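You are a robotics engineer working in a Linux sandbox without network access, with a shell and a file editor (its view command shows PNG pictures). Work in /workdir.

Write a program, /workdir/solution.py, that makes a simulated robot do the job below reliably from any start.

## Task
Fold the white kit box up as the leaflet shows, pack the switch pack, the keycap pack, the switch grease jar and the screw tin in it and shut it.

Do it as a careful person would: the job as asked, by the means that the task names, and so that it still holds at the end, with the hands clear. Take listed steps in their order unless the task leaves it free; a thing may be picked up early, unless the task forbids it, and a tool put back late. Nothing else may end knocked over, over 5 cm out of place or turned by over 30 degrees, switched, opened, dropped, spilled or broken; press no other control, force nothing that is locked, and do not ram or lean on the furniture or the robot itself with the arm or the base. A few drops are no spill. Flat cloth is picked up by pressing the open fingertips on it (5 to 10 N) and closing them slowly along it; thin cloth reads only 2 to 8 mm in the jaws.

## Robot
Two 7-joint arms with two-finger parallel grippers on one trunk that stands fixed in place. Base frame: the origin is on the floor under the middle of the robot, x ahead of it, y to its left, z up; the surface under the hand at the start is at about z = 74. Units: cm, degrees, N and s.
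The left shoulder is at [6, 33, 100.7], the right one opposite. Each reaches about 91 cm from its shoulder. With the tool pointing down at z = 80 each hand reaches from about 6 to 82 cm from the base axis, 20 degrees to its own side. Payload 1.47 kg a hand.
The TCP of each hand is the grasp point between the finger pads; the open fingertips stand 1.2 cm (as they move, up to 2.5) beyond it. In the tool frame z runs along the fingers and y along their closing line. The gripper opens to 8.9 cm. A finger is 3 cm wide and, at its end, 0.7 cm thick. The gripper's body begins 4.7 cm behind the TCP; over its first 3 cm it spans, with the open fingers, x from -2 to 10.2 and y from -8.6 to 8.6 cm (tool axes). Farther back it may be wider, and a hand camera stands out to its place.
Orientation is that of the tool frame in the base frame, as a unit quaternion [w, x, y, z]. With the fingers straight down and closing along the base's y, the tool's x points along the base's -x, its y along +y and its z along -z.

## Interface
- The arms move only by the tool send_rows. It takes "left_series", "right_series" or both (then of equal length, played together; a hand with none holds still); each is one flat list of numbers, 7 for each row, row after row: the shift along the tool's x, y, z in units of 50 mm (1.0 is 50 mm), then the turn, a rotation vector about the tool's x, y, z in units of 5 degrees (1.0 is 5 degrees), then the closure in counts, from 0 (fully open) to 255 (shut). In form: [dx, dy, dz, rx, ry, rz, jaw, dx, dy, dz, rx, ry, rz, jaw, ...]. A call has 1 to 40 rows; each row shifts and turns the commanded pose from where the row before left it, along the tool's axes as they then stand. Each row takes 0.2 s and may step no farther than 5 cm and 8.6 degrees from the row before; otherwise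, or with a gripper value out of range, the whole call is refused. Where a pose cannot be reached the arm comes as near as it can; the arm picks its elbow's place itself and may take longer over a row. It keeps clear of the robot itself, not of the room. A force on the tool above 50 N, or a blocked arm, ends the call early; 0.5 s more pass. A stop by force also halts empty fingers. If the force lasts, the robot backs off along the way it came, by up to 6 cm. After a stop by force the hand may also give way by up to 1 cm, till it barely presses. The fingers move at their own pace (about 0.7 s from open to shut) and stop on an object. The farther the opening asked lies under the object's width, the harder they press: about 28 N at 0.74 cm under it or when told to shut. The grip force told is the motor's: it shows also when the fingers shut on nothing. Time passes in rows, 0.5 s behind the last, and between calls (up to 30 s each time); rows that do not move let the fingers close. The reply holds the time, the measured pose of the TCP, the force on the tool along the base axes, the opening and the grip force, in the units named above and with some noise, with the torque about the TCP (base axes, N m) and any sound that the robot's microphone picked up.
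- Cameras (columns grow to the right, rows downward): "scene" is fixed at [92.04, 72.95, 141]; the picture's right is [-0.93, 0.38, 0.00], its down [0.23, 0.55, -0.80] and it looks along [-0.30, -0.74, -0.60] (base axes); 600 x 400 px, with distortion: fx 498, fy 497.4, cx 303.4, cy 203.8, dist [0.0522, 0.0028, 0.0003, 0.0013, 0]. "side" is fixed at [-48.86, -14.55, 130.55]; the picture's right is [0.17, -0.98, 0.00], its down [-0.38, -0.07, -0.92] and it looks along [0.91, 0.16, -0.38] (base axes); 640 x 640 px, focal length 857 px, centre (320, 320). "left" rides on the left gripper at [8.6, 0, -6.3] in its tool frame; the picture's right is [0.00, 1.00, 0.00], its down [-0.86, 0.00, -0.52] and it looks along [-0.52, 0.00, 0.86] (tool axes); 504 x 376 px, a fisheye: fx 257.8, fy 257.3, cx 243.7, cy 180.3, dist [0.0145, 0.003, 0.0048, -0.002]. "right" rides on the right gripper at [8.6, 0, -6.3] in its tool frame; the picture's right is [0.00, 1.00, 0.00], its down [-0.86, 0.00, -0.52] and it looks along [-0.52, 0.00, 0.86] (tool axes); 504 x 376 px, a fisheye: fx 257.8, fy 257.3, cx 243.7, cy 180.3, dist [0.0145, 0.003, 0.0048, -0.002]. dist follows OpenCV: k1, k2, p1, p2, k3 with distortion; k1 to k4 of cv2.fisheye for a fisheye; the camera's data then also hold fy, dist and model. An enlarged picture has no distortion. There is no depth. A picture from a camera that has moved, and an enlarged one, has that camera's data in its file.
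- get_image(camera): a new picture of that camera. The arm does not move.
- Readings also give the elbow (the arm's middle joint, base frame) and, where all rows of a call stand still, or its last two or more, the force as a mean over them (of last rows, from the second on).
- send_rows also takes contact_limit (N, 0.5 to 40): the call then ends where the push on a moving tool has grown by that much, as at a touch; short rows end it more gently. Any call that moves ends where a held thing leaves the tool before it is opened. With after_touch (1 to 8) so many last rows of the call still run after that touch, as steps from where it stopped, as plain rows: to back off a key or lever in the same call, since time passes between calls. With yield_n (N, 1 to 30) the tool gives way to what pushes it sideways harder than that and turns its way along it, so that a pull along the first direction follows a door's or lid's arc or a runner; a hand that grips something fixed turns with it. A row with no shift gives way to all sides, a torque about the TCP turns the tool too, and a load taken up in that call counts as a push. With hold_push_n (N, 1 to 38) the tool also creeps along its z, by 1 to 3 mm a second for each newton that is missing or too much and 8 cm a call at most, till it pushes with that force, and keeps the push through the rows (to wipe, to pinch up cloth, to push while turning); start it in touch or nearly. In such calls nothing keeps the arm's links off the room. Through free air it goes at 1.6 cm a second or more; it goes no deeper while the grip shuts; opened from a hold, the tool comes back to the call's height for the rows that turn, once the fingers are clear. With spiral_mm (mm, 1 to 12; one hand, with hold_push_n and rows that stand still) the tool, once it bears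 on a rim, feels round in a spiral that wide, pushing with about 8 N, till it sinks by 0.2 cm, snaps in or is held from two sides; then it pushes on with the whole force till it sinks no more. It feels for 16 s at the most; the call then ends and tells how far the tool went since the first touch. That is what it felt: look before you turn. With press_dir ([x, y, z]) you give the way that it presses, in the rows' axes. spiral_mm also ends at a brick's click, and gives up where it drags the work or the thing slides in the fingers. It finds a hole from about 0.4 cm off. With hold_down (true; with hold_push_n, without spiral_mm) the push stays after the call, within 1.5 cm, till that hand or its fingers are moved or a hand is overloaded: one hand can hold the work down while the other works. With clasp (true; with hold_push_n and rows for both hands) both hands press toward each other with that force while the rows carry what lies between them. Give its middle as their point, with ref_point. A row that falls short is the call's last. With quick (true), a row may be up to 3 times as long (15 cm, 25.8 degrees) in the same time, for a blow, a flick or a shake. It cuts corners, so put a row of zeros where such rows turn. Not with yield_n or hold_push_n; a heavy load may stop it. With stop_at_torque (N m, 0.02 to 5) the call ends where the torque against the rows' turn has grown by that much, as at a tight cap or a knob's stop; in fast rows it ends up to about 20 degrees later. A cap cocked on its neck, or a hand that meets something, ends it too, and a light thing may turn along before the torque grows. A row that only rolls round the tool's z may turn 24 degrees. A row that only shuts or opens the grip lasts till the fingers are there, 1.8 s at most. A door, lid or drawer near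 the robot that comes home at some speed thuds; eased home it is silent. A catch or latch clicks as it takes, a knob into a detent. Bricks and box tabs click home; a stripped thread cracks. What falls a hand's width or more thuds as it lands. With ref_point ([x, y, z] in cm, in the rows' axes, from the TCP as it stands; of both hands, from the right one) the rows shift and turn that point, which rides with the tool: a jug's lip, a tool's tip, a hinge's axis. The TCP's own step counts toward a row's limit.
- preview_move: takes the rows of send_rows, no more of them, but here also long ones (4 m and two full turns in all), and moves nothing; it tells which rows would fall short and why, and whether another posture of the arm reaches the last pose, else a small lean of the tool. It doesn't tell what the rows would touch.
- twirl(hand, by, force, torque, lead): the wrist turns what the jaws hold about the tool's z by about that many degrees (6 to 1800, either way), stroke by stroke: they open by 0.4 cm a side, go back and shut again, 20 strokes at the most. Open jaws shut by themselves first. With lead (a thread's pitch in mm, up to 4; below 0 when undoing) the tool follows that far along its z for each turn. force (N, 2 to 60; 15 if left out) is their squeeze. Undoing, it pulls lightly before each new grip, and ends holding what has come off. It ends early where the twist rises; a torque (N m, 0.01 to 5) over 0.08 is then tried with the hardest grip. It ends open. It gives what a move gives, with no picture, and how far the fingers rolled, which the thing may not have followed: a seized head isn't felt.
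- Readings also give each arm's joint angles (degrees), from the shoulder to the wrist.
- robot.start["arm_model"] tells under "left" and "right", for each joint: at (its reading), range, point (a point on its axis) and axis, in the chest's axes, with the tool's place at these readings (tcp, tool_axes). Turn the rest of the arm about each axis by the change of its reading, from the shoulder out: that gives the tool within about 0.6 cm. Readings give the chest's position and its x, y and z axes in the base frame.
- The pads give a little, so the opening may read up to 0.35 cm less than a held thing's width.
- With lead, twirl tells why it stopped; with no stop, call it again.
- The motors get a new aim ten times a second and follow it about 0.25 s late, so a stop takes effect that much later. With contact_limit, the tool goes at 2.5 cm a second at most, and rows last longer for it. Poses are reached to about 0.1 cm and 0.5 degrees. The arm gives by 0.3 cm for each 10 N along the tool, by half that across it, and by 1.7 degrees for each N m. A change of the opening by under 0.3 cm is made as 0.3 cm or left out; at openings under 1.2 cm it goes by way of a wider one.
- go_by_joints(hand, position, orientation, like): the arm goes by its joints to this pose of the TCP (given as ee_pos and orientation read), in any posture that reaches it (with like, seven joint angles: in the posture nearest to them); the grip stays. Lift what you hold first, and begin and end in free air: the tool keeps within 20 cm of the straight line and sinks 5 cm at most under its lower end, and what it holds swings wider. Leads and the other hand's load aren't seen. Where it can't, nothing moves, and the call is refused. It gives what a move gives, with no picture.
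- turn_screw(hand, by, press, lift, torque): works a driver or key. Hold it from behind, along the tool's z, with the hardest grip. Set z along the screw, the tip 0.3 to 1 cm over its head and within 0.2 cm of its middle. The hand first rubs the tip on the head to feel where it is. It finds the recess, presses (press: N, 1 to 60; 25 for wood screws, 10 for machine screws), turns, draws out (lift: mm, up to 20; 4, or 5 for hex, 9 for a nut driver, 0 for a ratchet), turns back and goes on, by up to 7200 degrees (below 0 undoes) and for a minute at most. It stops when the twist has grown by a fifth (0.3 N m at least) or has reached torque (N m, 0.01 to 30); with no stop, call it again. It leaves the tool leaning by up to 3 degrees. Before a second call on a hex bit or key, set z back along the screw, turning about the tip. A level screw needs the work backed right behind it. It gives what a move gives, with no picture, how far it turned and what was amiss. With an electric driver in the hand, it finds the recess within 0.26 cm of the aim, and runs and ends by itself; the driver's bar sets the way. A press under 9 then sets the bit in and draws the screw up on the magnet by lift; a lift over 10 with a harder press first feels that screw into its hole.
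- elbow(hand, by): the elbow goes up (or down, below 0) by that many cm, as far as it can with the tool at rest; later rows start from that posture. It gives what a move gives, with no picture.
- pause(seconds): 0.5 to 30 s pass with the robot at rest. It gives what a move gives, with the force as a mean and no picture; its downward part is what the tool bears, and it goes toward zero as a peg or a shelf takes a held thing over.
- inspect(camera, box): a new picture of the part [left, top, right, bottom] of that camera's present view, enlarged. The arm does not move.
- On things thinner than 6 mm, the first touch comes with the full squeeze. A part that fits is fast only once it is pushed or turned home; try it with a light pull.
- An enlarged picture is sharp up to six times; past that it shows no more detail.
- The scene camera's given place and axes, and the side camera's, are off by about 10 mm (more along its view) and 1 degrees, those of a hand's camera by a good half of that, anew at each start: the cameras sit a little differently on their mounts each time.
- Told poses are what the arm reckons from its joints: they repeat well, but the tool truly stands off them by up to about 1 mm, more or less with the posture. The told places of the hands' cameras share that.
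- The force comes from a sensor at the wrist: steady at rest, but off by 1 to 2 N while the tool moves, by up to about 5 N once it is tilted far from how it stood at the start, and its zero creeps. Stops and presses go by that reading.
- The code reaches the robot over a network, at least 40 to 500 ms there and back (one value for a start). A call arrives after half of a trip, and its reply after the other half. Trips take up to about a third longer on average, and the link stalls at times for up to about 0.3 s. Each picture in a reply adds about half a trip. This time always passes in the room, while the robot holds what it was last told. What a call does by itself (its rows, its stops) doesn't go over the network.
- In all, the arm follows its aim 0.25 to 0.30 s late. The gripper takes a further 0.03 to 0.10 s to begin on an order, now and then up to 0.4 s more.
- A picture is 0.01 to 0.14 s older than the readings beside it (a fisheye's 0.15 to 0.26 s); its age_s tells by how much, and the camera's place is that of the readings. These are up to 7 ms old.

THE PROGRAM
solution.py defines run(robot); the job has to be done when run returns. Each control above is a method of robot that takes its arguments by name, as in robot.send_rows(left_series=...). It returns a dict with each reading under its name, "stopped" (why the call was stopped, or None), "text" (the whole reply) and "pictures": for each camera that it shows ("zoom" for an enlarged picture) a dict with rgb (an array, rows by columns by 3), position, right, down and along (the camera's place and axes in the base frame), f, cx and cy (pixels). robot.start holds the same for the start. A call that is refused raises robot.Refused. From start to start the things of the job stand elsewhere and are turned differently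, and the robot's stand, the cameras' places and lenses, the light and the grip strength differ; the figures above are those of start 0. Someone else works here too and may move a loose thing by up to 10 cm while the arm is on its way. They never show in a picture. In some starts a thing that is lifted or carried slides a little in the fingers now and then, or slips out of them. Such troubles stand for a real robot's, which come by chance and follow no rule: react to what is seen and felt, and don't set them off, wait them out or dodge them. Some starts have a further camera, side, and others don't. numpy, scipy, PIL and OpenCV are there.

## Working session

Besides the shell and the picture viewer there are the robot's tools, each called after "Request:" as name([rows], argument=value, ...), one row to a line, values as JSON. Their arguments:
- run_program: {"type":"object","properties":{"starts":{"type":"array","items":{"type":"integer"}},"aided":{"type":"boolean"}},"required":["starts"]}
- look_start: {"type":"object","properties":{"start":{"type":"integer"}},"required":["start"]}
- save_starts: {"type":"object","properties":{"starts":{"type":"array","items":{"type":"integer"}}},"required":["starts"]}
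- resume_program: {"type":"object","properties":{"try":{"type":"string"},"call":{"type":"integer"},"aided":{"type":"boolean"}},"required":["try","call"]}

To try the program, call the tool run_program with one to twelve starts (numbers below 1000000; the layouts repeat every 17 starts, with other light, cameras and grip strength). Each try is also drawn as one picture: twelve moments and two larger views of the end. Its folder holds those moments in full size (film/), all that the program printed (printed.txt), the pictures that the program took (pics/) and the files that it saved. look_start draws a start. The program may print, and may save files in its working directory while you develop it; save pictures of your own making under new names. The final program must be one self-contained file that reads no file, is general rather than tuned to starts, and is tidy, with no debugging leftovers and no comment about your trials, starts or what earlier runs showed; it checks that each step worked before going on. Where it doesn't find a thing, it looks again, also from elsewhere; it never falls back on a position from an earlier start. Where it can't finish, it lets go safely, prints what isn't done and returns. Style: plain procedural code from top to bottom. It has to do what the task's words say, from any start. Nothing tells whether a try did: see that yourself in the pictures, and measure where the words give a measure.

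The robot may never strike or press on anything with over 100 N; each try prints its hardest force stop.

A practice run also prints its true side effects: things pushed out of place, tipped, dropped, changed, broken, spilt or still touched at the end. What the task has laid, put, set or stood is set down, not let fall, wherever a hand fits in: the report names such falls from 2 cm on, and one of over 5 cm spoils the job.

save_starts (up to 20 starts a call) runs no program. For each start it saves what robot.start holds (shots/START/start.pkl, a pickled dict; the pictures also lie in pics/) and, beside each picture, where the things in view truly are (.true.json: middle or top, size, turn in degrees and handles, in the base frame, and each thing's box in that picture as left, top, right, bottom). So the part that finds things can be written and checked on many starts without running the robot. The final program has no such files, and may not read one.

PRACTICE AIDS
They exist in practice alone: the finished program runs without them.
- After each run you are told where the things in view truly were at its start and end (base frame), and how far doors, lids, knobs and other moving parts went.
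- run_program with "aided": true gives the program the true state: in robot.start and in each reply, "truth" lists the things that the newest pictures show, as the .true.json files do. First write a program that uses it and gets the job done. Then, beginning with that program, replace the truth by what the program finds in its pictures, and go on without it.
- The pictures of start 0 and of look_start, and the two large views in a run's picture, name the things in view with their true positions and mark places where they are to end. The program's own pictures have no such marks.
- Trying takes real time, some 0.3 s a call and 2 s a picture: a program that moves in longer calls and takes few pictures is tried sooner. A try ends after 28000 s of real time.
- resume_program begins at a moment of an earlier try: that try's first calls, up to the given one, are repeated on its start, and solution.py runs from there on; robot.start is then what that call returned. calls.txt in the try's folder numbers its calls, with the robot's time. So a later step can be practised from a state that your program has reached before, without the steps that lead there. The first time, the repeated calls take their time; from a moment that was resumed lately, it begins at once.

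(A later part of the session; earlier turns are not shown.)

Request:
run_program(starts=[39,41,66,34,19,43,46,50], aided=true)

```text
start 39: the program ran to its end; ended at 34 s after 20 calls; force stops 1, the hardest at 55 N; side effects: none; picture: runs/069_start39/film.png
truly, at the start (base frame, cm): white kit box middle [53.9, -22.9, 74.1], turned -116.0 degrees; switch pack middle [67.5, -6.3, 74.9], turned -109.0 degrees; white kit box inside top [54.1, -23.0, 74.3], turned -116.0 degrees; keycap pack middle [80.7, 15.0, 74.8], turned -100.0 degrees; switch grease jar middle [77.3, 0.8, 75.0], turned 160.0 degrees; screw tin middle [64.2, 1.3, 74.8], turned -150.0 degrees; white kit box right front ear middle [40.5, -30.3, 74.1], turned to -0.0 degrees (shut 90.0, open 0.0); white kit box right side middle [48.3, -34.2, 74.1], turned to 0.0 degrees (shut 90.0, open 0.0); white kit box front wall middle [46.2, -19.1, 74.1], turned to -0.0 degrees (shut 90.0, open 0.0); white kit box wall top middle [43.8, -17.9, 74.1], turned to -0.0 degrees (shut 90.0, open 0.0); white kit box inner wall middle [41.4, -16.7, 74.1], turned to -0.0 degrees (shut 90.0, open 0.0); white kit box right back ear middle [56.0, -38.0, 74.1], turned to 0.0 degrees (shut 90.0, open 0.0); white kit box back wall middle [61.6, -26.8, 74.1], turned to -0.0 degrees (shut 90.0, open 0.0); white kit box left front ear middle [51.7, -7.8, 74.1], turned to -0.0 degrees (shut 90.0, open 0.0); white kit box left side middle [59.5, -11.7, 74.1], turned to 0.0 degrees (shut 90.0, open 0.0); white kit box right lid wing middle [64.0, -40.7, 74.1], turned to 0.0 degrees (shut 90.0, open 0.0)
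truly, at the end (base frame, cm): white kit box middle [53.9, -22.9, 74.1], turned -116.0 degrees; switch pack middle [67.5, -6.3, 74.9], turned -109.0 degrees; white kit box inside top [54.1, -23.0, 74.3], turned -116.0 degrees; keycap pack middle [80.7, 15.0, 74.8], turned -100.0 degrees; switch grease jar middle [77.3, 0.8, 75.0], turned 160.0 degrees; screw tin middle [64.2, 1.3, 74.8], turned -150.0 degrees; white kit box right lid wing middle [64.0, -40.7, 74.1], turned to 0.0 degrees (shut 90.0, open 0.0); white kit box right back ear middle [56.0, -38.0, 74.1], turned to 0.0 degrees (shut 90.0, open 0.0); white kit box lid middle [68.8, -30.4, 74.1], turned to -0.0 degrees (shut 90.0, open 0.0); white kit box right side middle [48.3, -34.2, 74.1], turned to 0.0 degrees (shut 90.0, open 0.0); white kit box lid flap middle [75.6, -33.7, 74.1], turned to 0.0 degrees (shut 90.0, open 0.0); white kit box back wall middle [61.6, -26.8, 74.1], turned to -0.0 degrees (shut 90.0, open 0.0); white kit box left front ear middle [51.7, -7.8, 74.1], turned to -0.0 degrees (shut 90.0, open 0.0); white kit box left side middle [59.5, -11.7, 74.1], turned to 0.0 degrees (shut 90.0, open 0.0); white kit box right front ear middle [40.5, -30.3, 74.1], turned to -0.0 degrees (shut 90.0, open 0.0); white kit box left lid wing middle [74.2, -20.2, 74.1], turned to 0.0 degrees (shut 90.0, open 0.0)
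truly, parts that move: white kit box right front ear turns from 90 (shut) to 0 (open) degrees: -0 at the start, -0 to -0 on the way, -0 at the end; white kit box right side turns from 90 (shut) to 0 (open) degrees: 0 at the start, 0 to 0 on the way, 0 at the end; white kit box front wall turns from 90 (shut) to 0 (open) degrees: -0 at the start, -0 to -0 on the way, -0 at the end; white kit box wall top turns from 90 (shut) to 0 (open) degrees: -0 at the start, -0 to -0 on the way, -0 at the end; white kit box inner wall turns from 90 (shut) to 0 (open) degrees: -0 at the start, -0 to -0 on the way, -0 at the end; white kit box right back ear turns from 90 (shut) to 0 (open) degrees: 0 at the start, 0 to 0 on the way, 0 at the end; white kit box back wall turns from 90 (shut) to 0 (open) degrees: -0 at the start, -0 to -0 on the way, -0 at the end; white kit box left front ear turns from 90 (shut) to 0 (open) degrees: -0 at the start, -0 to -0 on the way, -0 at the end

start 41: the program ran to its end; ended at 1029 s after 551 calls; force stops 0; side effects: none; picture: runs/069_start41/film.png
truly, at the start (base frame, cm): white kit box middle [44.2, -10.4, 74.1], turned -136.0 degrees; switch pack middle [61.3, 1.4, 74.9], turned -37.0 degrees; white kit box inside top [44.3, -10.5, 74.3], turned -136.0 degrees; keycap pack middle [64.4, 8.9, 74.8], turned 129.0 degrees; switch grease jar middle [72.3, 13.4, 75.0], turned -65.0 degrees; screw tin middle [78.7, 18.2, 74.8], turned -49.0 degrees; white kit box left front ear middle [47.0, 4.6, 74.1], turned to -0.0 degrees (shut 90.0, open 0.0); white kit box back wall middle [50.2, -16.5, 74.1], turned to -0.0 degrees (shut 90.0, open 0.0); white kit box right side middle [35.2, -19.2, 74.1], turned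 to 0.0 degrees (shut 90.0, open 0.0); white kit box right back ear middle [41.2, -25.3, 74.1], turned to 0.0 degrees (shut 90.0, open 0.0); white kit box front wall middle [38.2, -4.3, 74.1], turned to -0.0 degrees (shut 90.0, open 0.0); white kit box lid middle [55.8, -22.3, 74.1], turned to -0.0 degrees (shut 90.0, open 0.0); white kit box right front ear middle [29.1, -12.9, 74.1], turned to -0.0 degrees (shut 90.0, open 0.0); white kit box wall top middle [36.3, -2.3, 74.1], turned to -0.0 degrees (shut 90.0, open 0.0); white kit box right lid wing middle [47.8, -30.5, 74.1], turned to 0.0 degrees (shut 90.0, open 0.0); white kit box left side middle [53.2, -1.6, 74.1], turned to 0.0 degrees (shut 90.0, open 0.0)
truly, at the end (base frame, cm): white kit box middle [38.6, -9.5, 74.1], turned -130.0 degrees; switch pack middle [42.2, -5.6, 75.2], turned -40.0 degrees; white kit box inside top [38.7, -9.6, 74.3], turned -130.0 degrees; keycap pack middle [39.8, -9.8, 75.1], turned -39.0 degrees; switch grease jar middle [33.9, -12.2, 75.3], turned -74.0 degrees; screw tin middle [37.1, -15.2, 75.1], turned -79.0 degrees; white kit box lid middle [39.2, -9.9, 79.0], turned to 91.9 degrees (shut 90.0, open 0.0); white kit box wall top middle [34.1, -5.7, 79.0], turned to 81.0 degrees (shut 90.0, open 0.0); white kit box lid flap middle [34.8, -6.2, 77.1], turned to 87.6 degrees (shut 90.0, open 0.0); white kit box inner wall middle [34.4, -6.0, 76.7], turned to 98.1 degrees (shut 90.0, open 0.0); white kit box front wall middle [33.9, -5.5, 76.6], turned to 89.5 degrees (shut 90.0, open 0.0); white kit box back wall middle [43.4, -13.5, 76.6], turned to 87.3 degrees (shut 90.0, open 0.0); white kit box right lid wing middle [32.7, -17.2, 77.3], turned to 87.7 degrees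 (shut 90.0, open 0.0); white kit box left lid wing middle [45.1, -2.3, 77.3], turned to 91.0 degrees (shut 90.0, open 0.0); white kit box right front ear middle [29.5, -11.3, 76.6], turned to 89.6 degrees (shut 90.0, open 0.0); white kit box right back ear middle [38.3, -18.9, 76.6], turned to 89.4 degrees (shut 90.0, open 0.0)
truly, parts that move: white kit box left front ear turns from 90 (shut) to 0 (open) degrees: -0 at the start, -9.4 to 131.5 on the way, 89.6 at the end; white kit box back wall turns from 90 (shut) to 0 (open) degrees: -0 at the start, -0.2 to 87.3 on the way, 87.3 at the end; white kit box right side turns from 90 (shut) to 0 (open) degrees: 0 at the start, 0 to 137.2 on the way, 89.6 at the end; white kit box right back ear turns from 90 (shut) to 0 (open) degrees: 0 at the start, -5.6 to 172 on the way, 89.4 at the end; white kit box front wall turns from 90 (shut) to 0 (open) degrees: -0 at the start, -0 to 92.4 on the way, 89.5 at the end; white kit box lid turns from 90 (shut) to 0 (open) degrees: -0 at the start, -0.9 to 92.9 on the way, 91.9 at the end; white kit box right front ear turns from 90 (shut) to 0 (open) degrees: -0 at the start, -5.6 to 131.8 on the way, 89.6 at the end; white kit box wall top turns from 90 (shut) to 0 (open) degrees: -0 at the start, -0.4 to 98.4 on the way, 81 at the end

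start 66: the program ran to its end; ended at 1262 s after 556 calls; force stops 0; side effects: none; picture: runs/069_start66/film.png
truly, at the start (base frame, cm): white kit box middle [55.5, -7.6, 74.1], turned -157.0 degrees; switch pack middle [74.5, 23.6, 74.9], turned 94.0 degrees; white kit box inside top [55.6, -7.8, 74.3], turned -157.0 degrees; keycap pack middle [82.1, 11.1, 74.8], turned -25.0 degrees; switch grease jar middle [75.4, 7.6, 75.0], turned -103.0 degrees; screw tin middle [91.0, 22.0, 74.8], turned 138.0 degrees; white kit box right side middle [43.9, -12.6, 74.1], turned to 0.0 degrees (shut 90.0, open 0.0); white kit box right back ear middle [47.3, -20.4, 74.1], turned to 0.0 degrees (shut 90.0, open 0.0); white kit box right front ear middle [40.5, -4.6, 74.1], turned to -0.0 degrees (shut 90.0, open 0.0); white kit box right lid wing middle [51.7, -27.7, 74.1], turned to 0.0 degrees (shut 90.0, open 0.0); white kit box back wall middle [58.9, -15.5, 74.1], turned to -0.0 degrees (shut 90.0, open 0.0); white kit box front wall middle [52.1, 0.3, 74.1], turned to -0.0 degrees (shut 90.0, open 0.0); white kit box lid middle [62.1, -22.9, 74.1], turned to -0.0 degrees (shut 90.0, open 0.0); white kit box wall top middle [51.0, 2.8, 74.1], turned to -0.0 degrees (shut 90.0, open 0.0); white kit box inner wall middle [49.9, 5.2, 74.1], turned to -0.0 degrees (shut 90.0, open 0.0); white kit box lid flap middle [65.1, -29.9, 74.1], turned to 0.0 degrees (shut 90.0, open 0.0)
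truly, at the end (base frame, cm): white kit box middle [45.7, -10.0, 74.1], turned -127.0 degrees; switch pack middle [49.0, -5.8, 75.2], turned 143.0 degrees; white kit box inside top [45.8, -10.1, 74.3], turned -127.0 degrees; keycap pack middle [46.9, -10.0, 75.1], turned 143.0 degrees; switch grease jar middle [41.3, -13.0, 75.3], turned -112.0 degrees; screw tin middle [44.5, -15.5, 75.1], turned 114.0 degrees; white kit box lid middle [46.2, -10.4, 79.1], turned to 90.9 degrees (shut 90.0, open 0.0); white kit box wall top middle [41.0, -6.5, 79.0], turned to 82.3 degrees (shut 90.0, open 0.0); white kit box lid flap middle [41.7, -7.0, 77.4], turned to 88.5 degrees (shut 90.0, open 0.0); white kit box inner wall middle [41.3, -6.7, 76.7], turned to 96.8 degrees (shut 90.0, open 0.0); white kit box front wall middle [40.7, -6.3, 76.6], turned to 89.4 degrees (shut 90.0, open 0.0); white kit box back wall middle [50.7, -13.8, 76.6], turned to 87.2 degrees (shut 90.0, open 0.0); white kit box left lid wing middle [51.8, -2.5, 77.4], turned to 90.1 degrees (shut 90.0, open 0.0); white kit box right lid wing middle [40.1, -18.0, 77.4], turned to 87.7 degrees (shut 90.0, open 0.0); white kit box left front ear middle [45.4, -0.7, 76.6], turned to 89.6 degrees (shut 90.0, open 0.0); white kit box right front ear middle [36.6, -12.3, 76.6], turned to 89.6 degrees (shut 90.0, open 0.0)
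truly, parts that move: white kit box right side turns from 90 (shut) to 0 (open) degrees: 0 at the start, 0 to 139.1 on the way, 89.6 at the end; white kit box right back ear turns from 90 (shut) to 0 (open) degrees: 0 at the start, -9.5 to 172 on the way, 91.8 at the end; white kit box right front ear turns from 90 (shut) to 0 (open) degrees: -0 at the start, -9.6 to 130.5 on the way, 89.6 at the end; white kit box right lid wing turns from 90 (shut) to 0 (open) degrees: 0 at the start, 0 to 147 on the way, 87.7 at the end; white kit box back wall turns from 90 (shut) to 0 (open) degrees: -0 at the start, -0.3 to 87.2 on the way, 87.2 at the end; white kit box front wall turns from 90 (shut) to 0 (open) degrees: -0 at the start, -0 to 90.4 on the way, 89.4 at the end; white kit box lid turns from 90 (shut) to 0 (open) degrees: -0 at the start, -0.1 to 92.8 on the way, 90.9 at the end; white kit box wall top turns from 90 (shut) to 0 (open) degrees: -0 at the start, -0.4 to 98.4 on the way, 82.3 at the end

start 34: the program ran to its end; ended at 1089 s after 607 calls; force stops 0; side effects: none; picture: runs/069_start34/film.png
truly, at the start (base frame, cm): white kit box middle [52.8, -9.9, 74.1], turned -123.0 degrees; switch pack middle [75.5, 6.0, 74.9], turned 62.0 degrees; white kit box inside top [53.0, -10.0, 74.3], turned -123.0 degrees; keycap pack middle [67.8, 19.0, 74.8], turned 1.0 degrees; switch grease jar middle [58.3, 11.6, 75.0], turned -107.0 degrees; screw tin middle [72.2, 11.8, 74.8], turned -147.0 degrees; white kit box right side middle [46.0, -20.5, 74.1], turned to 0.0 degrees (shut 90.0, open 0.0); white kit box right front ear middle [38.7, -15.8, 74.1], turned to -0.0 degrees (shut 90.0, open 0.0); white kit box right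 back ear middle [53.2, -25.1, 74.1], turned to 0.0 degrees (shut 90.0, open 0.0); white kit box front wall middle [45.6, -5.3, 74.1], turned to -0.0 degrees (shut 90.0, open 0.0); white kit box wall top middle [43.3, -3.8, 74.1], turned to -0.0 degrees (shut 90.0, open 0.0); white kit box back wall middle [60.0, -14.6, 74.1], turned to -0.0 degrees (shut 90.0, open 0.0); white kit box inner wall middle [41.0, -2.4, 74.1], turned to -0.0 degrees (shut 90.0, open 0.0); white kit box right lid wing middle [60.9, -28.7, 74.1], turned to 0.0 degrees (shut 90.0, open 0.0); white kit box lid middle [66.8, -18.9, 74.1], turned to -0.0 degrees (shut 90.0, open 0.0); white kit box left side middle [59.6, 0.6, 74.1], turned to 0.0 degrees (shut 90.0, open 0.0)
truly, at the end (base frame, cm): white kit box middle [40.6, -7.0, 74.1], turned -129.0 degrees; switch pack middle [44.2, -3.0, 75.2], turned 141.0 degrees; white kit box inside top [40.8, -7.1, 74.3], turned -129.0 degrees; keycap pack middle [41.7, -7.1, 75.1], turned 141.0 degrees; switch grease jar middle [35.9, -9.7, 75.3], turned -124.0 degrees; screw tin middle [39.2, -12.6, 75.1], turned -165.0 degrees; white kit box lid middle [41.2, -7.4, 79.0], turned to 91.8 degrees (shut 90.0, open 0.0); white kit box wall top middle [36.1, -3.3, 79.0], turned to 82.1 degrees (shut 90.0, open 0.0); white kit box lid flap middle [36.8, -3.8, 77.2], turned to 87.8 degrees (shut 90.0, open 0.0); white kit box inner wall middle [36.4, -3.5, 76.7], turned to 97.0 degrees (shut 90.0, open 0.0); white kit box front wall middle [35.9, -3.1, 76.6], turned to 89.4 degrees (shut 90.0, open 0.0); white kit box back wall middle [45.5, -11.0, 76.6], turned to 87.3 degrees (shut 90.0, open 0.0); white kit box right lid wing middle [34.7, -14.8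, 77.3], turned to 87.7 degrees (shut 90.0, open 0.0); white kit box left lid wing middle [47.1, 0.2, 77.3], turned to 92.6 degrees (shut 90.0, open 0.0); white kit box right front ear middle [31.5, -8.9, 76.6], turned to 89.6 degrees (shut 90.0, open 0.0); white kit box left front ear middle [40.7, 2.3, 76.6], turned to 89.6 degrees (shut 90.0, open 0.0)
truly, parts that move: white kit box right side turns from 90 (shut) to 0 (open) degrees: 0 at the start, 0 to 139.7 on the way, 89.5 at the end; white kit box right front ear turns from 90 (shut) to 0 (open) degrees: -0 at the start, -10.8 to 129.4 on the way, 89.6 at the end; white kit box right back ear turns from 90 (shut) to 0 (open) degrees: 0 at the start, -10.8 to 172 on the way, 89.4 at the end; white kit box front wall turns from 90 (shut) to 0 (open) degrees: -0 at the start, -0 to 92.7 on the way, 89.4 at the end; white kit box wall top turns from 90 (shut) to 0 (open) degrees: -0 at the start, -0.5 to 97.7 on the way, 82.1 at the end; white kit box back wall turns from 90 (shut) to 0 (open) degrees: -0 at the start, -0.2 to 87.3 on the way, 87.3 at the end; white kit box inner wall turns from 90 (shut) to 0 (open) degrees: -0 at the start, -0.5 to 108.8 on the way, 97 at the end; white kit box right lid wing turns from 90 (shut) to 0 (open) degrees: 0 at the start, 0 to 143.9 on the way, 87.7 at the end

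start 19: the program ran to its end; ended at 1188 s after 599 calls; force stops 0; side effects: none; picture: runs/069_start19/film.png
truly, at the start (base frame, cm): white kit box middle [57.3, -11.8, 74.1], turned -138.0 degrees; switch pack middle [71.5, 8.6, 74.9], turned -114.0 degrees; white kit box inside top [57.4, -11.9, 74.3], turned -138.0 degrees; keycap pack middle [82.2, 7.6, 74.8], turned -113.0 degrees; switch grease jar middle [74.4, 0.8, 75.0], turned 104.0 degrees; screw tin middle [76.6, 17.5, 74.8], turned -41.0 degrees; white kit box right back ear middle [53.7, -26.5, 74.1], turned to 0.0 degrees (shut 90.0, open 0.0); white kit box right lid wing middle [60.1, -32.0, 74.1], turned to 0.0 degrees (shut 90.0, open 0.0); white kit box right side middle [48.0, -20.2, 74.1], turned to 0.0 degrees (shut 90.0, open 0.0); white kit box back wall middle [63.1, -18.2, 74.1], turned to -0.0 degrees (shut 90.0, open 0.0); white kit box lid middle [68.4, -24.2, 74.1], turned to -0.0 degrees (shut 90.0, open 0.0); white kit box right front ear middle [42.1, -13.7, 74.1], turned to -0.0 degrees (shut 90.0, open 0.0); white kit box inner wall middle [47.9, -1.4, 74.1], turned to -0.0 degrees (shut 90.0, open 0.0); white kit box lid flap middle [73.5, -29.8, 74.1], turned to 0.0 degrees (shut 90.0, open 0.0); white kit box wall top middle [49.7, -3.4, 74.1], turned to -0.0 degrees (shut 90.0, open 0.0); white kit box front wall middle [51.6, -5.4, 74.1], turned to -0.0 degrees (shut 90.0, open 0.0)
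truly, at the end (base frame, cm): white kit box middle [45.8, -9.2, 74.1], turned -130.0 degrees; switch pack middle [49.4, -5.3, 75.2], turned -40.0 degrees; white kit box inside top [46.0, -9.3, 74.3], turned -130.0 degrees; keycap pack middle [47.0, -9.4, 75.1], turned -40.0 degrees; switch grease jar middle [41.1, -11.9, 75.3], turned 104.0 degrees; screw tin middle [44.1, -14.7, 75.1], turned -47.0 degrees; white kit box lid middle [46.4, -9.6, 79.1], turned to 91.5 degrees (shut 90.0, open 0.0); white kit box wall top middle [41.3, -5.5, 79.0], turned to 81.1 degrees (shut 90.0, open 0.0); white kit box lid flap middle [42.0, -6.0, 77.2], turned to 88.0 degrees (shut 90.0, open 0.0); white kit box inner wall middle [41.6, -5.7, 76.7], turned to 97.9 degrees (shut 90.0, open 0.0); white kit box front wall middle [41.1, -5.2, 76.6], turned to 89.5 degrees (shut 90.0, open 0.0); white kit box back wall middle [50.7, -13.2, 76.6], turned to 87.3 degrees (shut 90.0, open 0.0); white kit box right lid wing middle [39.9, -17.0, 77.3], turned to 87.7 degrees (shut 90.0, open 0.0); white kit box left lid wing middle [52.3, -2.0, 77.3], turned to 91.3 degrees (shut 90.0, open 0.0); white kit box right front ear middle [36.7, -11.0, 76.6], turned to 89.6 degrees (shut 90.0, open 0.0); white kit box right back ear middle [45.6, -18.7, 76.6], turned to 89.4 degrees (shut 90.0, open 0.0)
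truly, parts that move: white kit box right back ear turns from 90 (shut) to 0 (open) degrees: 0 at the start, -6.1 to 171.1 on the way, 89.4 at the end; white kit box right lid wing turns from 90 (shut) to 0 (open) degrees: 0 at the start, 0 to 142 on the way, 87.7 at the end; white kit box right side turns from 90 (shut) to 0 (open) degrees: 0 at the start, 0 to 137.5 on the way, 89.5 at the end; white kit box back wall turns from 90 (shut) to 0 (open) degrees: -0 at the start, -0.1 to 87.3 on the way, 87.3 at the end; white kit box lid turns from 90 (shut) to 0 (open) degrees: -0 at the start, -0.1 to 92.9 on the way, 91.5 at the end; white kit box right front ear turns from 90 (shut) to 0 (open) degrees: -0 at the start, -6.1 to 133.4 on the way, 89.6 at the end; white kit box inner wall turns from 90 (shut) to 0 (open) degrees: -0 at the start, -0.2 to 109.8 on the way, 97.9 at the end; white kit box lid flap turns from 90 (shut) to 0 (open) degrees: 0 at the start, 0 to 130.3 on the way, 88 at the end

start 43: the program ran to its end; ended at 1134 s after 579 calls; force stops 0; side effects: none; picture: runs/069_start43/film.png
truly, at the start (base frame, cm): white kit box middle [53.4, -11.2, 74.1], turned -141.0 degrees; switch pack middle [73.4, 1.1, 74.9], turned -156.0 degrees; white kit box inside top [53.5, -11.4, 74.3], turned -141.0 degrees; keycap pack middle [87.6, 13.3, 74.8], turned -11.0 degrees; switch grease jar middle [70.0, 16.4, 75.0], turned -173.0 degrees; screw tin middle [77.6, 17.8, 74.8], turned 48.0 degrees; white kit box right side middle [43.7, -19.2, 74.1], turned to 0.0 degrees (shut 90.0, open 0.0); white kit box right front ear middle [38.2, -12.4, 74.1], turned to -0.0 degrees (shut 90.0, open 0.0); white kit box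 front wall middle [48.0, -4.6, 74.1], turned to -0.0 degrees (shut 90.0, open 0.0); white kit box wall top middle [46.3, -2.5, 74.1], turned to -0.0 degrees (shut 90.0, open 0.0); white kit box right back ear middle [49.1, -25.8, 74.1], turned to 0.0 degrees (shut 90.0, open 0.0); white kit box inner wall middle [44.6, -0.4, 74.1], turned to -0.0 degrees (shut 90.0, open 0.0); white kit box back wall middle [58.8, -17.9, 74.1], turned to -0.0 degrees (shut 90.0, open 0.0); white kit box right lid wing middle [55.2, -31.6, 74.1], turned to 0.0 degrees (shut 90.0, open 0.0); white kit box left side middle [63.2, -3.3, 74.1], turned to 0.0 degrees (shut 90.0, open 0.0); white kit box left front ear middle [57.7, 3.5, 74.1], turned to -0.0 degrees (shut 90.0, open 0.0)
truly, at the end (base frame, cm): white kit box middle [44.3, -10.5, 74.1], turned -129.0 degrees; switch pack middle [47.9, -6.4, 75.2], turned -39.0 degrees; white kit box inside top [44.4, -10.6, 74.3], turned -129.0 degrees; keycap pack middle [62.5, 11.7, 74.8], turned -21.0 degrees; switch grease jar middle [70.0, 16.4, 75.0], turned -173.0 degrees; screw tin middle [77.6, 17.8, 74.8], turned 48.0 degrees; white kit box right lid wing middle [49.2, -27.2, 81.3], turned to 85.5 degrees (shut 90.0, open 0.0); white kit box left side middle [50.7, -2.6, 76.6], turned to 88.8 degrees (shut 90.0, open 0.0); white kit box lid flap middle [59.2, -22.7, 84.5], turned to 73.7 degrees (shut 90.0, open 0.0); white kit box left lid wing middle [61.5, -12.0, 81.3], turned to 89.4 degrees (shut 90.0, open 0.0); white kit box left back ear middle [53.5, -8.3, 76.6], turned to 90.6 degrees (shut 90.0, open 0.0); white kit box lid middle [55.9, -20.0, 79.7], turned to -0.7 degrees (shut 90.0, open 0.0); white kit box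 left front ear middle [44.3, -1.1, 76.6], turned to 89.6 degrees (shut 90.0, open 0.0); white kit box right back ear middle [44.0, -20.0, 76.6], turned to 89.6 degrees (shut 90.0, open 0.0); white kit box right side middle [37.8, -18.4, 76.6], turned to 88.8 degrees (shut 90.0, open 0.0); white kit box back wall middle [50.6, -15.6, 75.4], turned to 32.4 degrees (shut 90.0, open 0.0)
truly, parts that move: white kit box right side turns from 90 (shut) to 0 (open) degrees: 0 at the start, 0 to 138.4 on the way, 88.8 at the end; white kit box right front ear turns from 90 (shut) to 0 (open) degrees: -0 at the start, -8.1 to 129.2 on the way, 89.6 at the end; white kit box front wall turns from 90 (shut) to 0 (open) degrees: -0 at the start, -0 to 92 on the way, 89.4 at the end; white kit box wall top turns from 90 (shut) to 0 (open) degrees: -0 at the start, -0.4 to 97.9 on the way, 82 at the end; white kit box right back ear turns from 90 (shut) to 0 (open) degrees: 0 at the start, -8.1 to 169.4 on the way, 89.6 at the end; white kit box inner wall turns from 90 (shut) to 0 (open) degrees: -0 at the start, -0.3 to 109.1 on the way, 97.1 at the end; white kit box back wall turns from 90 (shut) to 0 (open) degrees: -0 at the start, -0.3 to 47.3 on the way, 32.4 at the end; white kit box right lid wing turns from 90 (shut) to 0 (open) degrees: 0 at the start, 0 to 144.6 on the way, 85.5 at the end

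start 46: the program ran to its end; ended at 1030 s after 573 calls; force stops 0; side effects: none; picture: runs/069_start46/film.png
truly, at the start (base frame, cm): white kit box middle [45.2, -9.0, 74.1], turned -112.0 degrees; switch pack middle [75.8, 23.5, 74.9], turned 83.0 degrees; white kit box inside top [45.3, -9.1, 74.3], turned -112.0 degrees; keycap pack middle [70.3, 5.0, 74.8], turned 160.0 degrees; switch grease jar middle [66.5, 11.8, 75.0], turned -86.0 degrees; screw tin middle [58.0, 10.2, 74.8], turned -146.0 degrees; white kit box right side middle [40.4, -20.7, 74.1], turned to 0.0 degrees (shut 90.0, open 0.0); white kit box back wall middle [53.1, -12.2, 74.1], turned to -0.0 degrees (shut 90.0, open 0.0); white kit box front wall middle [37.2, -5.8, 74.1], turned to -0.0 degrees (shut 90.0, open 0.0); white kit box right back ear middle [48.3, -23.8, 74.1], turned to 0.0 degrees (shut 90.0, open 0.0); white kit box right front ear middle [32.3, -17.4, 74.1], turned to -0.0 degrees (shut 90.0, open 0.0); white kit box wall top middle [34.7, -4.8, 74.1], turned to -0.0 degrees (shut 90.0, open 0.0); white kit box inner wall middle [32.2, -3.8, 74.1], turned to -0.0 degrees (shut 90.0, open 0.0); white kit box lid middle [60.6, -15.3, 74.1], turned to -0.0 degrees (shut 90.0, open 0.0); white kit box right lid wing middle [56.5, -26.0, 74.1], turned to 0.0 degrees (shut 90.0, open 0.0); white kit box left side middle [49.9, 2.6, 74.1], turned to 0.0 degrees (shut 90.0, open 0.0)
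truly, at the end (base frame, cm): white kit box middle [41.0, -7.2, 74.1], turned -130.0 degrees; switch pack middle [44.7, -3.5, 75.2], turned 140.0 degrees; white kit box inside top [41.1, -7.3, 74.3], turned -130.0 degrees; keycap pack middle [41.9, -7.4, 75.1], turned -41.0 degrees; switch grease jar middle [36.2, -9.9, 75.3], turned -104.0 degrees; screw tin middle [39.2, -12.9, 75.1], turned -156.0 degrees; white kit box lid middle [41.5, -7.7, 79.0], turned to 92.5 degrees (shut 90.0, open 0.0); white kit box wall top middle [36.5, -3.5, 79.0], turned to 81.8 degrees (shut 90.0, open 0.0); white kit box lid flap middle [37.1, -4.0, 77.0], turned to 87.1 degrees (shut 90.0, open 0.0); white kit box inner wall middle [36.8, -3.7, 76.7], turned to 97.3 degrees (shut 90.0, open 0.0); white kit box front wall middle [36.3, -3.2, 76.6], turned to 89.5 degrees (shut 90.0, open 0.0); white kit box back wall middle [45.8, -11.2, 76.6], turned to 87.3 degrees (shut 90.0, open 0.0); white kit box right lid wing middle [35.1, -15.0, 77.2], turned to 87.7 degrees (shut 90.0, open 0.0); white kit box left lid wing middle [47.6, -0.1, 77.2], turned to 90.1 degrees (shut 90.0, open 0.0); white kit box right front ear middle [31.9, -9.0, 76.6], turned to 89.6 degrees (shut 90.0, open 0.0); white kit box left front ear middle [41.2, 2.1, 76.6], turned to 89.6 degrees (shut 90.0, open 0.0)
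truly, parts that move: white kit box right side turns from 90 (shut) to 0 (open) degrees: 0 at the start, 0 to 138.3 on the way, 89.5 at the end; white kit box back wall turns from 90 (shut) to 0 (open) degrees: -0 at the start, -0.5 to 87.3 on the way, 87.3 at the end; white kit box front wall turns from 90 (shut) to 0 (open) degrees: -0 at the start, -0 to 91.7 on the way, 89.5 at the end; white kit box right back ear turns from 90 (shut) to 0 (open) degrees: 0 at the start, -7.7 to 172 on the way, 89.5 at the end; white kit box right front ear turns from 90 (shut) to 0 (open) degrees: -0 at the start, -7.8 to 129.3 on the way, 89.6 at the end; white kit box wall top turns from 90 (shut) to 0 (open) degrees: -0 at the start, -0.6 to 98.3 on the way, 81.8 at the end; white kit box inner wall turns from 90 (shut) to 0 (open) degrees: -0 at the start, -0.5 to 108.8 on the way, 97.3 at the end; white kit box lid turns from 90 (shut) to 0 (open) degrees: -0 at the start, -0.1 to 92.9 on the way, 92.5 at the end
At the right back ear: something lies in the fingers' way.
At the right back ear: something lies in the fingers' way.

start 50: the program ran to its end; ended at 1143 s after 566 calls; force stops 0; side effects: none; picture: runs/069_start50/film.png
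truly, at the start (base frame, cm): white kit box middle [49.4, 0.0, 74.1], turned -132.0 degrees; switch pack middle [65.7, 14.8, 74.9], turned -147.0 degrees; white kit box inside top [49.5, -0.1, 74.3], turned -132.0 degrees; keycap pack middle [68.5, 25.3, 74.8], turned -75.0 degrees; switch grease jar middle [74.6, 28.8, 75.0], turned 33.0 degrees; screw tin middle [58.6, 21.8, 74.8], turned -170.0 degrees; white kit box right side middle [40.9, -9.3, 74.1], turned to 0.0 degrees (shut 90.0, open 0.0); white kit box right back ear middle [47.2, -15.0, 74.1], turned to 0.0 degrees (shut 90.0, open 0.0); white kit box back wall middle [55.7, -5.8, 74.1], turned to -0.0 degrees (shut 90.0, open 0.0); white kit box right front ear middle [34.5, -3.4, 74.1], turned to 0.0 degrees (shut 90.0, open 0.0); white kit box front wall middle [43.1, 5.8, 74.1], turned to -0.0 degrees (shut 90.0, open 0.0); white kit box wall top middle [41.0, 7.6, 74.1], turned to -0.0 degrees (shut 90.0, open 0.0); white kit box right lid wing middle [54.1, -19.9, 74.1], turned to 0.0 degrees (shut 90.0, open 0.0); white kit box lid middle [61.6, -11.2, 74.1], turned to 0.0 degrees (shut 90.0, open 0.0); white kit box inner wall middle [39.1, 9.4, 74.1], turned to -0.0 degrees (shut 90.0, open 0.0); white kit box left side middle [57.9, 9.3, 74.1], turned to 0.0 degrees (shut 90.0, open 0.0)
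truly, at the end (base frame, cm): white kit box middle [38.7, -3.5, 74.1], turned -124.0 degrees; switch pack middle [41.8, 0.8, 75.2], turned 147.0 degrees; white kit box inside top [38.8, -3.6, 74.3], turned -124.0 degrees; keycap pack middle [39.7, -3.4, 75.1], turned 146.0 degrees; switch grease jar middle [34.4, -6.8, 75.3], turned 20.0 degrees; screw tin middle [37.9, -9.3, 75.1], turned -173.0 degrees; white kit box lid middle [39.3, -3.9, 79.0], turned to 91.9 degrees (shut 90.0, open 0.0); white kit box wall top middle [33.8, -0.3, 79.0], turned to 81.0 degrees (shut 90.0, open 0.0); white kit box lid flap middle [34.5, -0.8, 77.1], turned to 87.7 degrees (shut 90.0, open 0.0); white kit box inner wall middle [34.1, -0.5, 76.7], turned to 98.0 degrees (shut 90.0, open 0.0); white kit box front wall middle [33.5, -0.1, 76.6], turned to 89.5 degrees (shut 90.0, open 0.0); white kit box back wall middle [43.9, -7.0, 76.6], turned to 87.3 degrees (shut 90.0, open 0.0); white kit box right lid wing middle [33.6, -11.9, 77.3], turned to 87.7 degrees (shut 90.0, open 0.0); white kit box left lid wing middle [44.4, 4.3, 77.3], turned to 89.9 degrees (shut 90.0, open 0.0); white kit box right front ear middle [29.8, -6.4, 76.6], turned to 89.6 degrees (shut 90.0, open 0.0); white kit box left front ear middle [37.8, 5.7, 76.6], turned to 89.6 degrees (shut 90.0, open 0.0)
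truly, parts that move: white kit box right side turns from 90 (shut) to 0 (open) degrees: 0 at the start, 0 to 138 on the way, 89.4 at the end; white kit box right back ear turns from 90 (shut) to 0 (open) degrees: 0 at the start, -7.2 to 171.1 on the way, 90.7 at the end; white kit box back wall turns from 90 (shut) to 0 (open) degrees: -0 at the start, -0.3 to 87.3 on the way, 87.3 at the end; white kit box right front ear turns from 90 (shut) to 0 (open) degrees: 0 at the start, -7.2 to 131.3 on the way, 89.6 at the end; white kit box front wall turns from 90 (shut) to 0 (open) degrees: -0 at the start, -0 to 92.1 on the way, 89.5 at the end; white kit box wall top turns from 90 (shut) to 0 (open) degrees: -0 at the start, -0.3 to 97.8 on the way, 81 at the end; white kit box right lid wing turns from 90 (shut) to 0 (open) degrees: 0 at the start, 0 to 144.4 on the way, 87.7 at the end; white kit box lid turns from 90 (shut) to 0 (open) degrees: 0 at the start, -0.1 to 92.4 on the way, 91.9 at the end
```

```bash
cd /workdir; dev/sum.sh 069
```

```text
069_start19 h rs81 rfe69 rbe68 h ls82 lfe68 lbe67 h roll(89,96,63) lock(90,81,100) h lbe88 h rlw84 h llw92 h prise!F lf34!F h lf77 h rbe90 bw33 t P t t P t t t t P t t P h [585 ['stopped in row 18 (right hand): the held thing left the tool; the commanded pose is ] shut(87,92,88) | 
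069_start34 h rs82 rfe67 rbe68 h ls81 lfe67 lbe70 h [191 ['stopped in row 5 (left hand): the held thing left the tool; the commanded pose is no] roll(89,96,63) lock(90,82,99) h lbe91 h rlw85 h prise!F llw?!F h llw93!F h llw93 h lf75 h rbe91 bw32 t t P t P t t P t [545 ['stopped in row 7 (left hand): the held thing left the tool; the commanded pose is no] t P h is_sh!F raise Stuck("the lid did not stay shut") <run_path>.Stuck: the lid did not stay shut | 
069_start39 [20 ['stopped in row 1 (right hand): the force on the tool passed its limit at 55 N ] raise Stuck(f"the {hand} hand ran into something") <run_path>.Stuck: the right hand ran into something | 
069_start41 h rs81 rfe68 rbe67 h ls82 lfe68 lbe66 h roll(89,97,61) lock(90,81,99) h lbe89 h rlw84 h llw91 h lf76 h rbe91 bw31 t P t t P t P t t P h shut(87,92,88) | 
069_start43 h rs82 rfe67 rbe66 h ls81 lfe70 lbe67 h roll(89,97,62) lock(90,82,99) h lbe91 h rlw86 h llw90 h lf74 h rbe90 bw32 t t t [418 ['stopped in row 10 (left hand): the held thing left the tool; the commanded pose is n] t t P t t t t t t t raise Stuck(f"the {name} could not be packed") <run_path>.Stuck: the keycap pack could not be packed | 
069_start46 h rs81 rfe67 rbe68 h ls81 lfe67 lbe67 h roll(89,97,62) lock(90,81,99) h lbe88 h rlw85 h llw90 h lf75 h h h rbe99 bw34 t t P t P t t t P t P h shut(87,92,87) | At the right back ear: something lies in the fingers' way.
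At the right back ear: something lies in the fingers' way.
069_start50 h rs81 rfe69 rbe68 h ls81 lfe68 lbe68 h [178 ["left hand out of reach, approached as far as the arm can: row 15 (row 15: the arm wo] [180 ["left hand out of reach, approached as far as the arm can: row 1 (row 1: the arm can'] [181 ["left hand out of reach, approached as far as the arm can: row 10 (row 10: the arm ca] roll(89,96,63) lock(90,81,100) h lbe91 h rlw85 h llw90 h lf74 h rbe91 bw33 t P t t t P t t P t P h shut(87,92,88) | 
069_start66 h rs82 rfe69 rbe69 h ls82 lfe68 lbe70 h roll(89,96,63) lock(90,82,98) h lbe92 h rlw87 h llw90 h lf78 h rbe92 bw33 t P t t P t t P t t P h shut(87,91,88) | 
```

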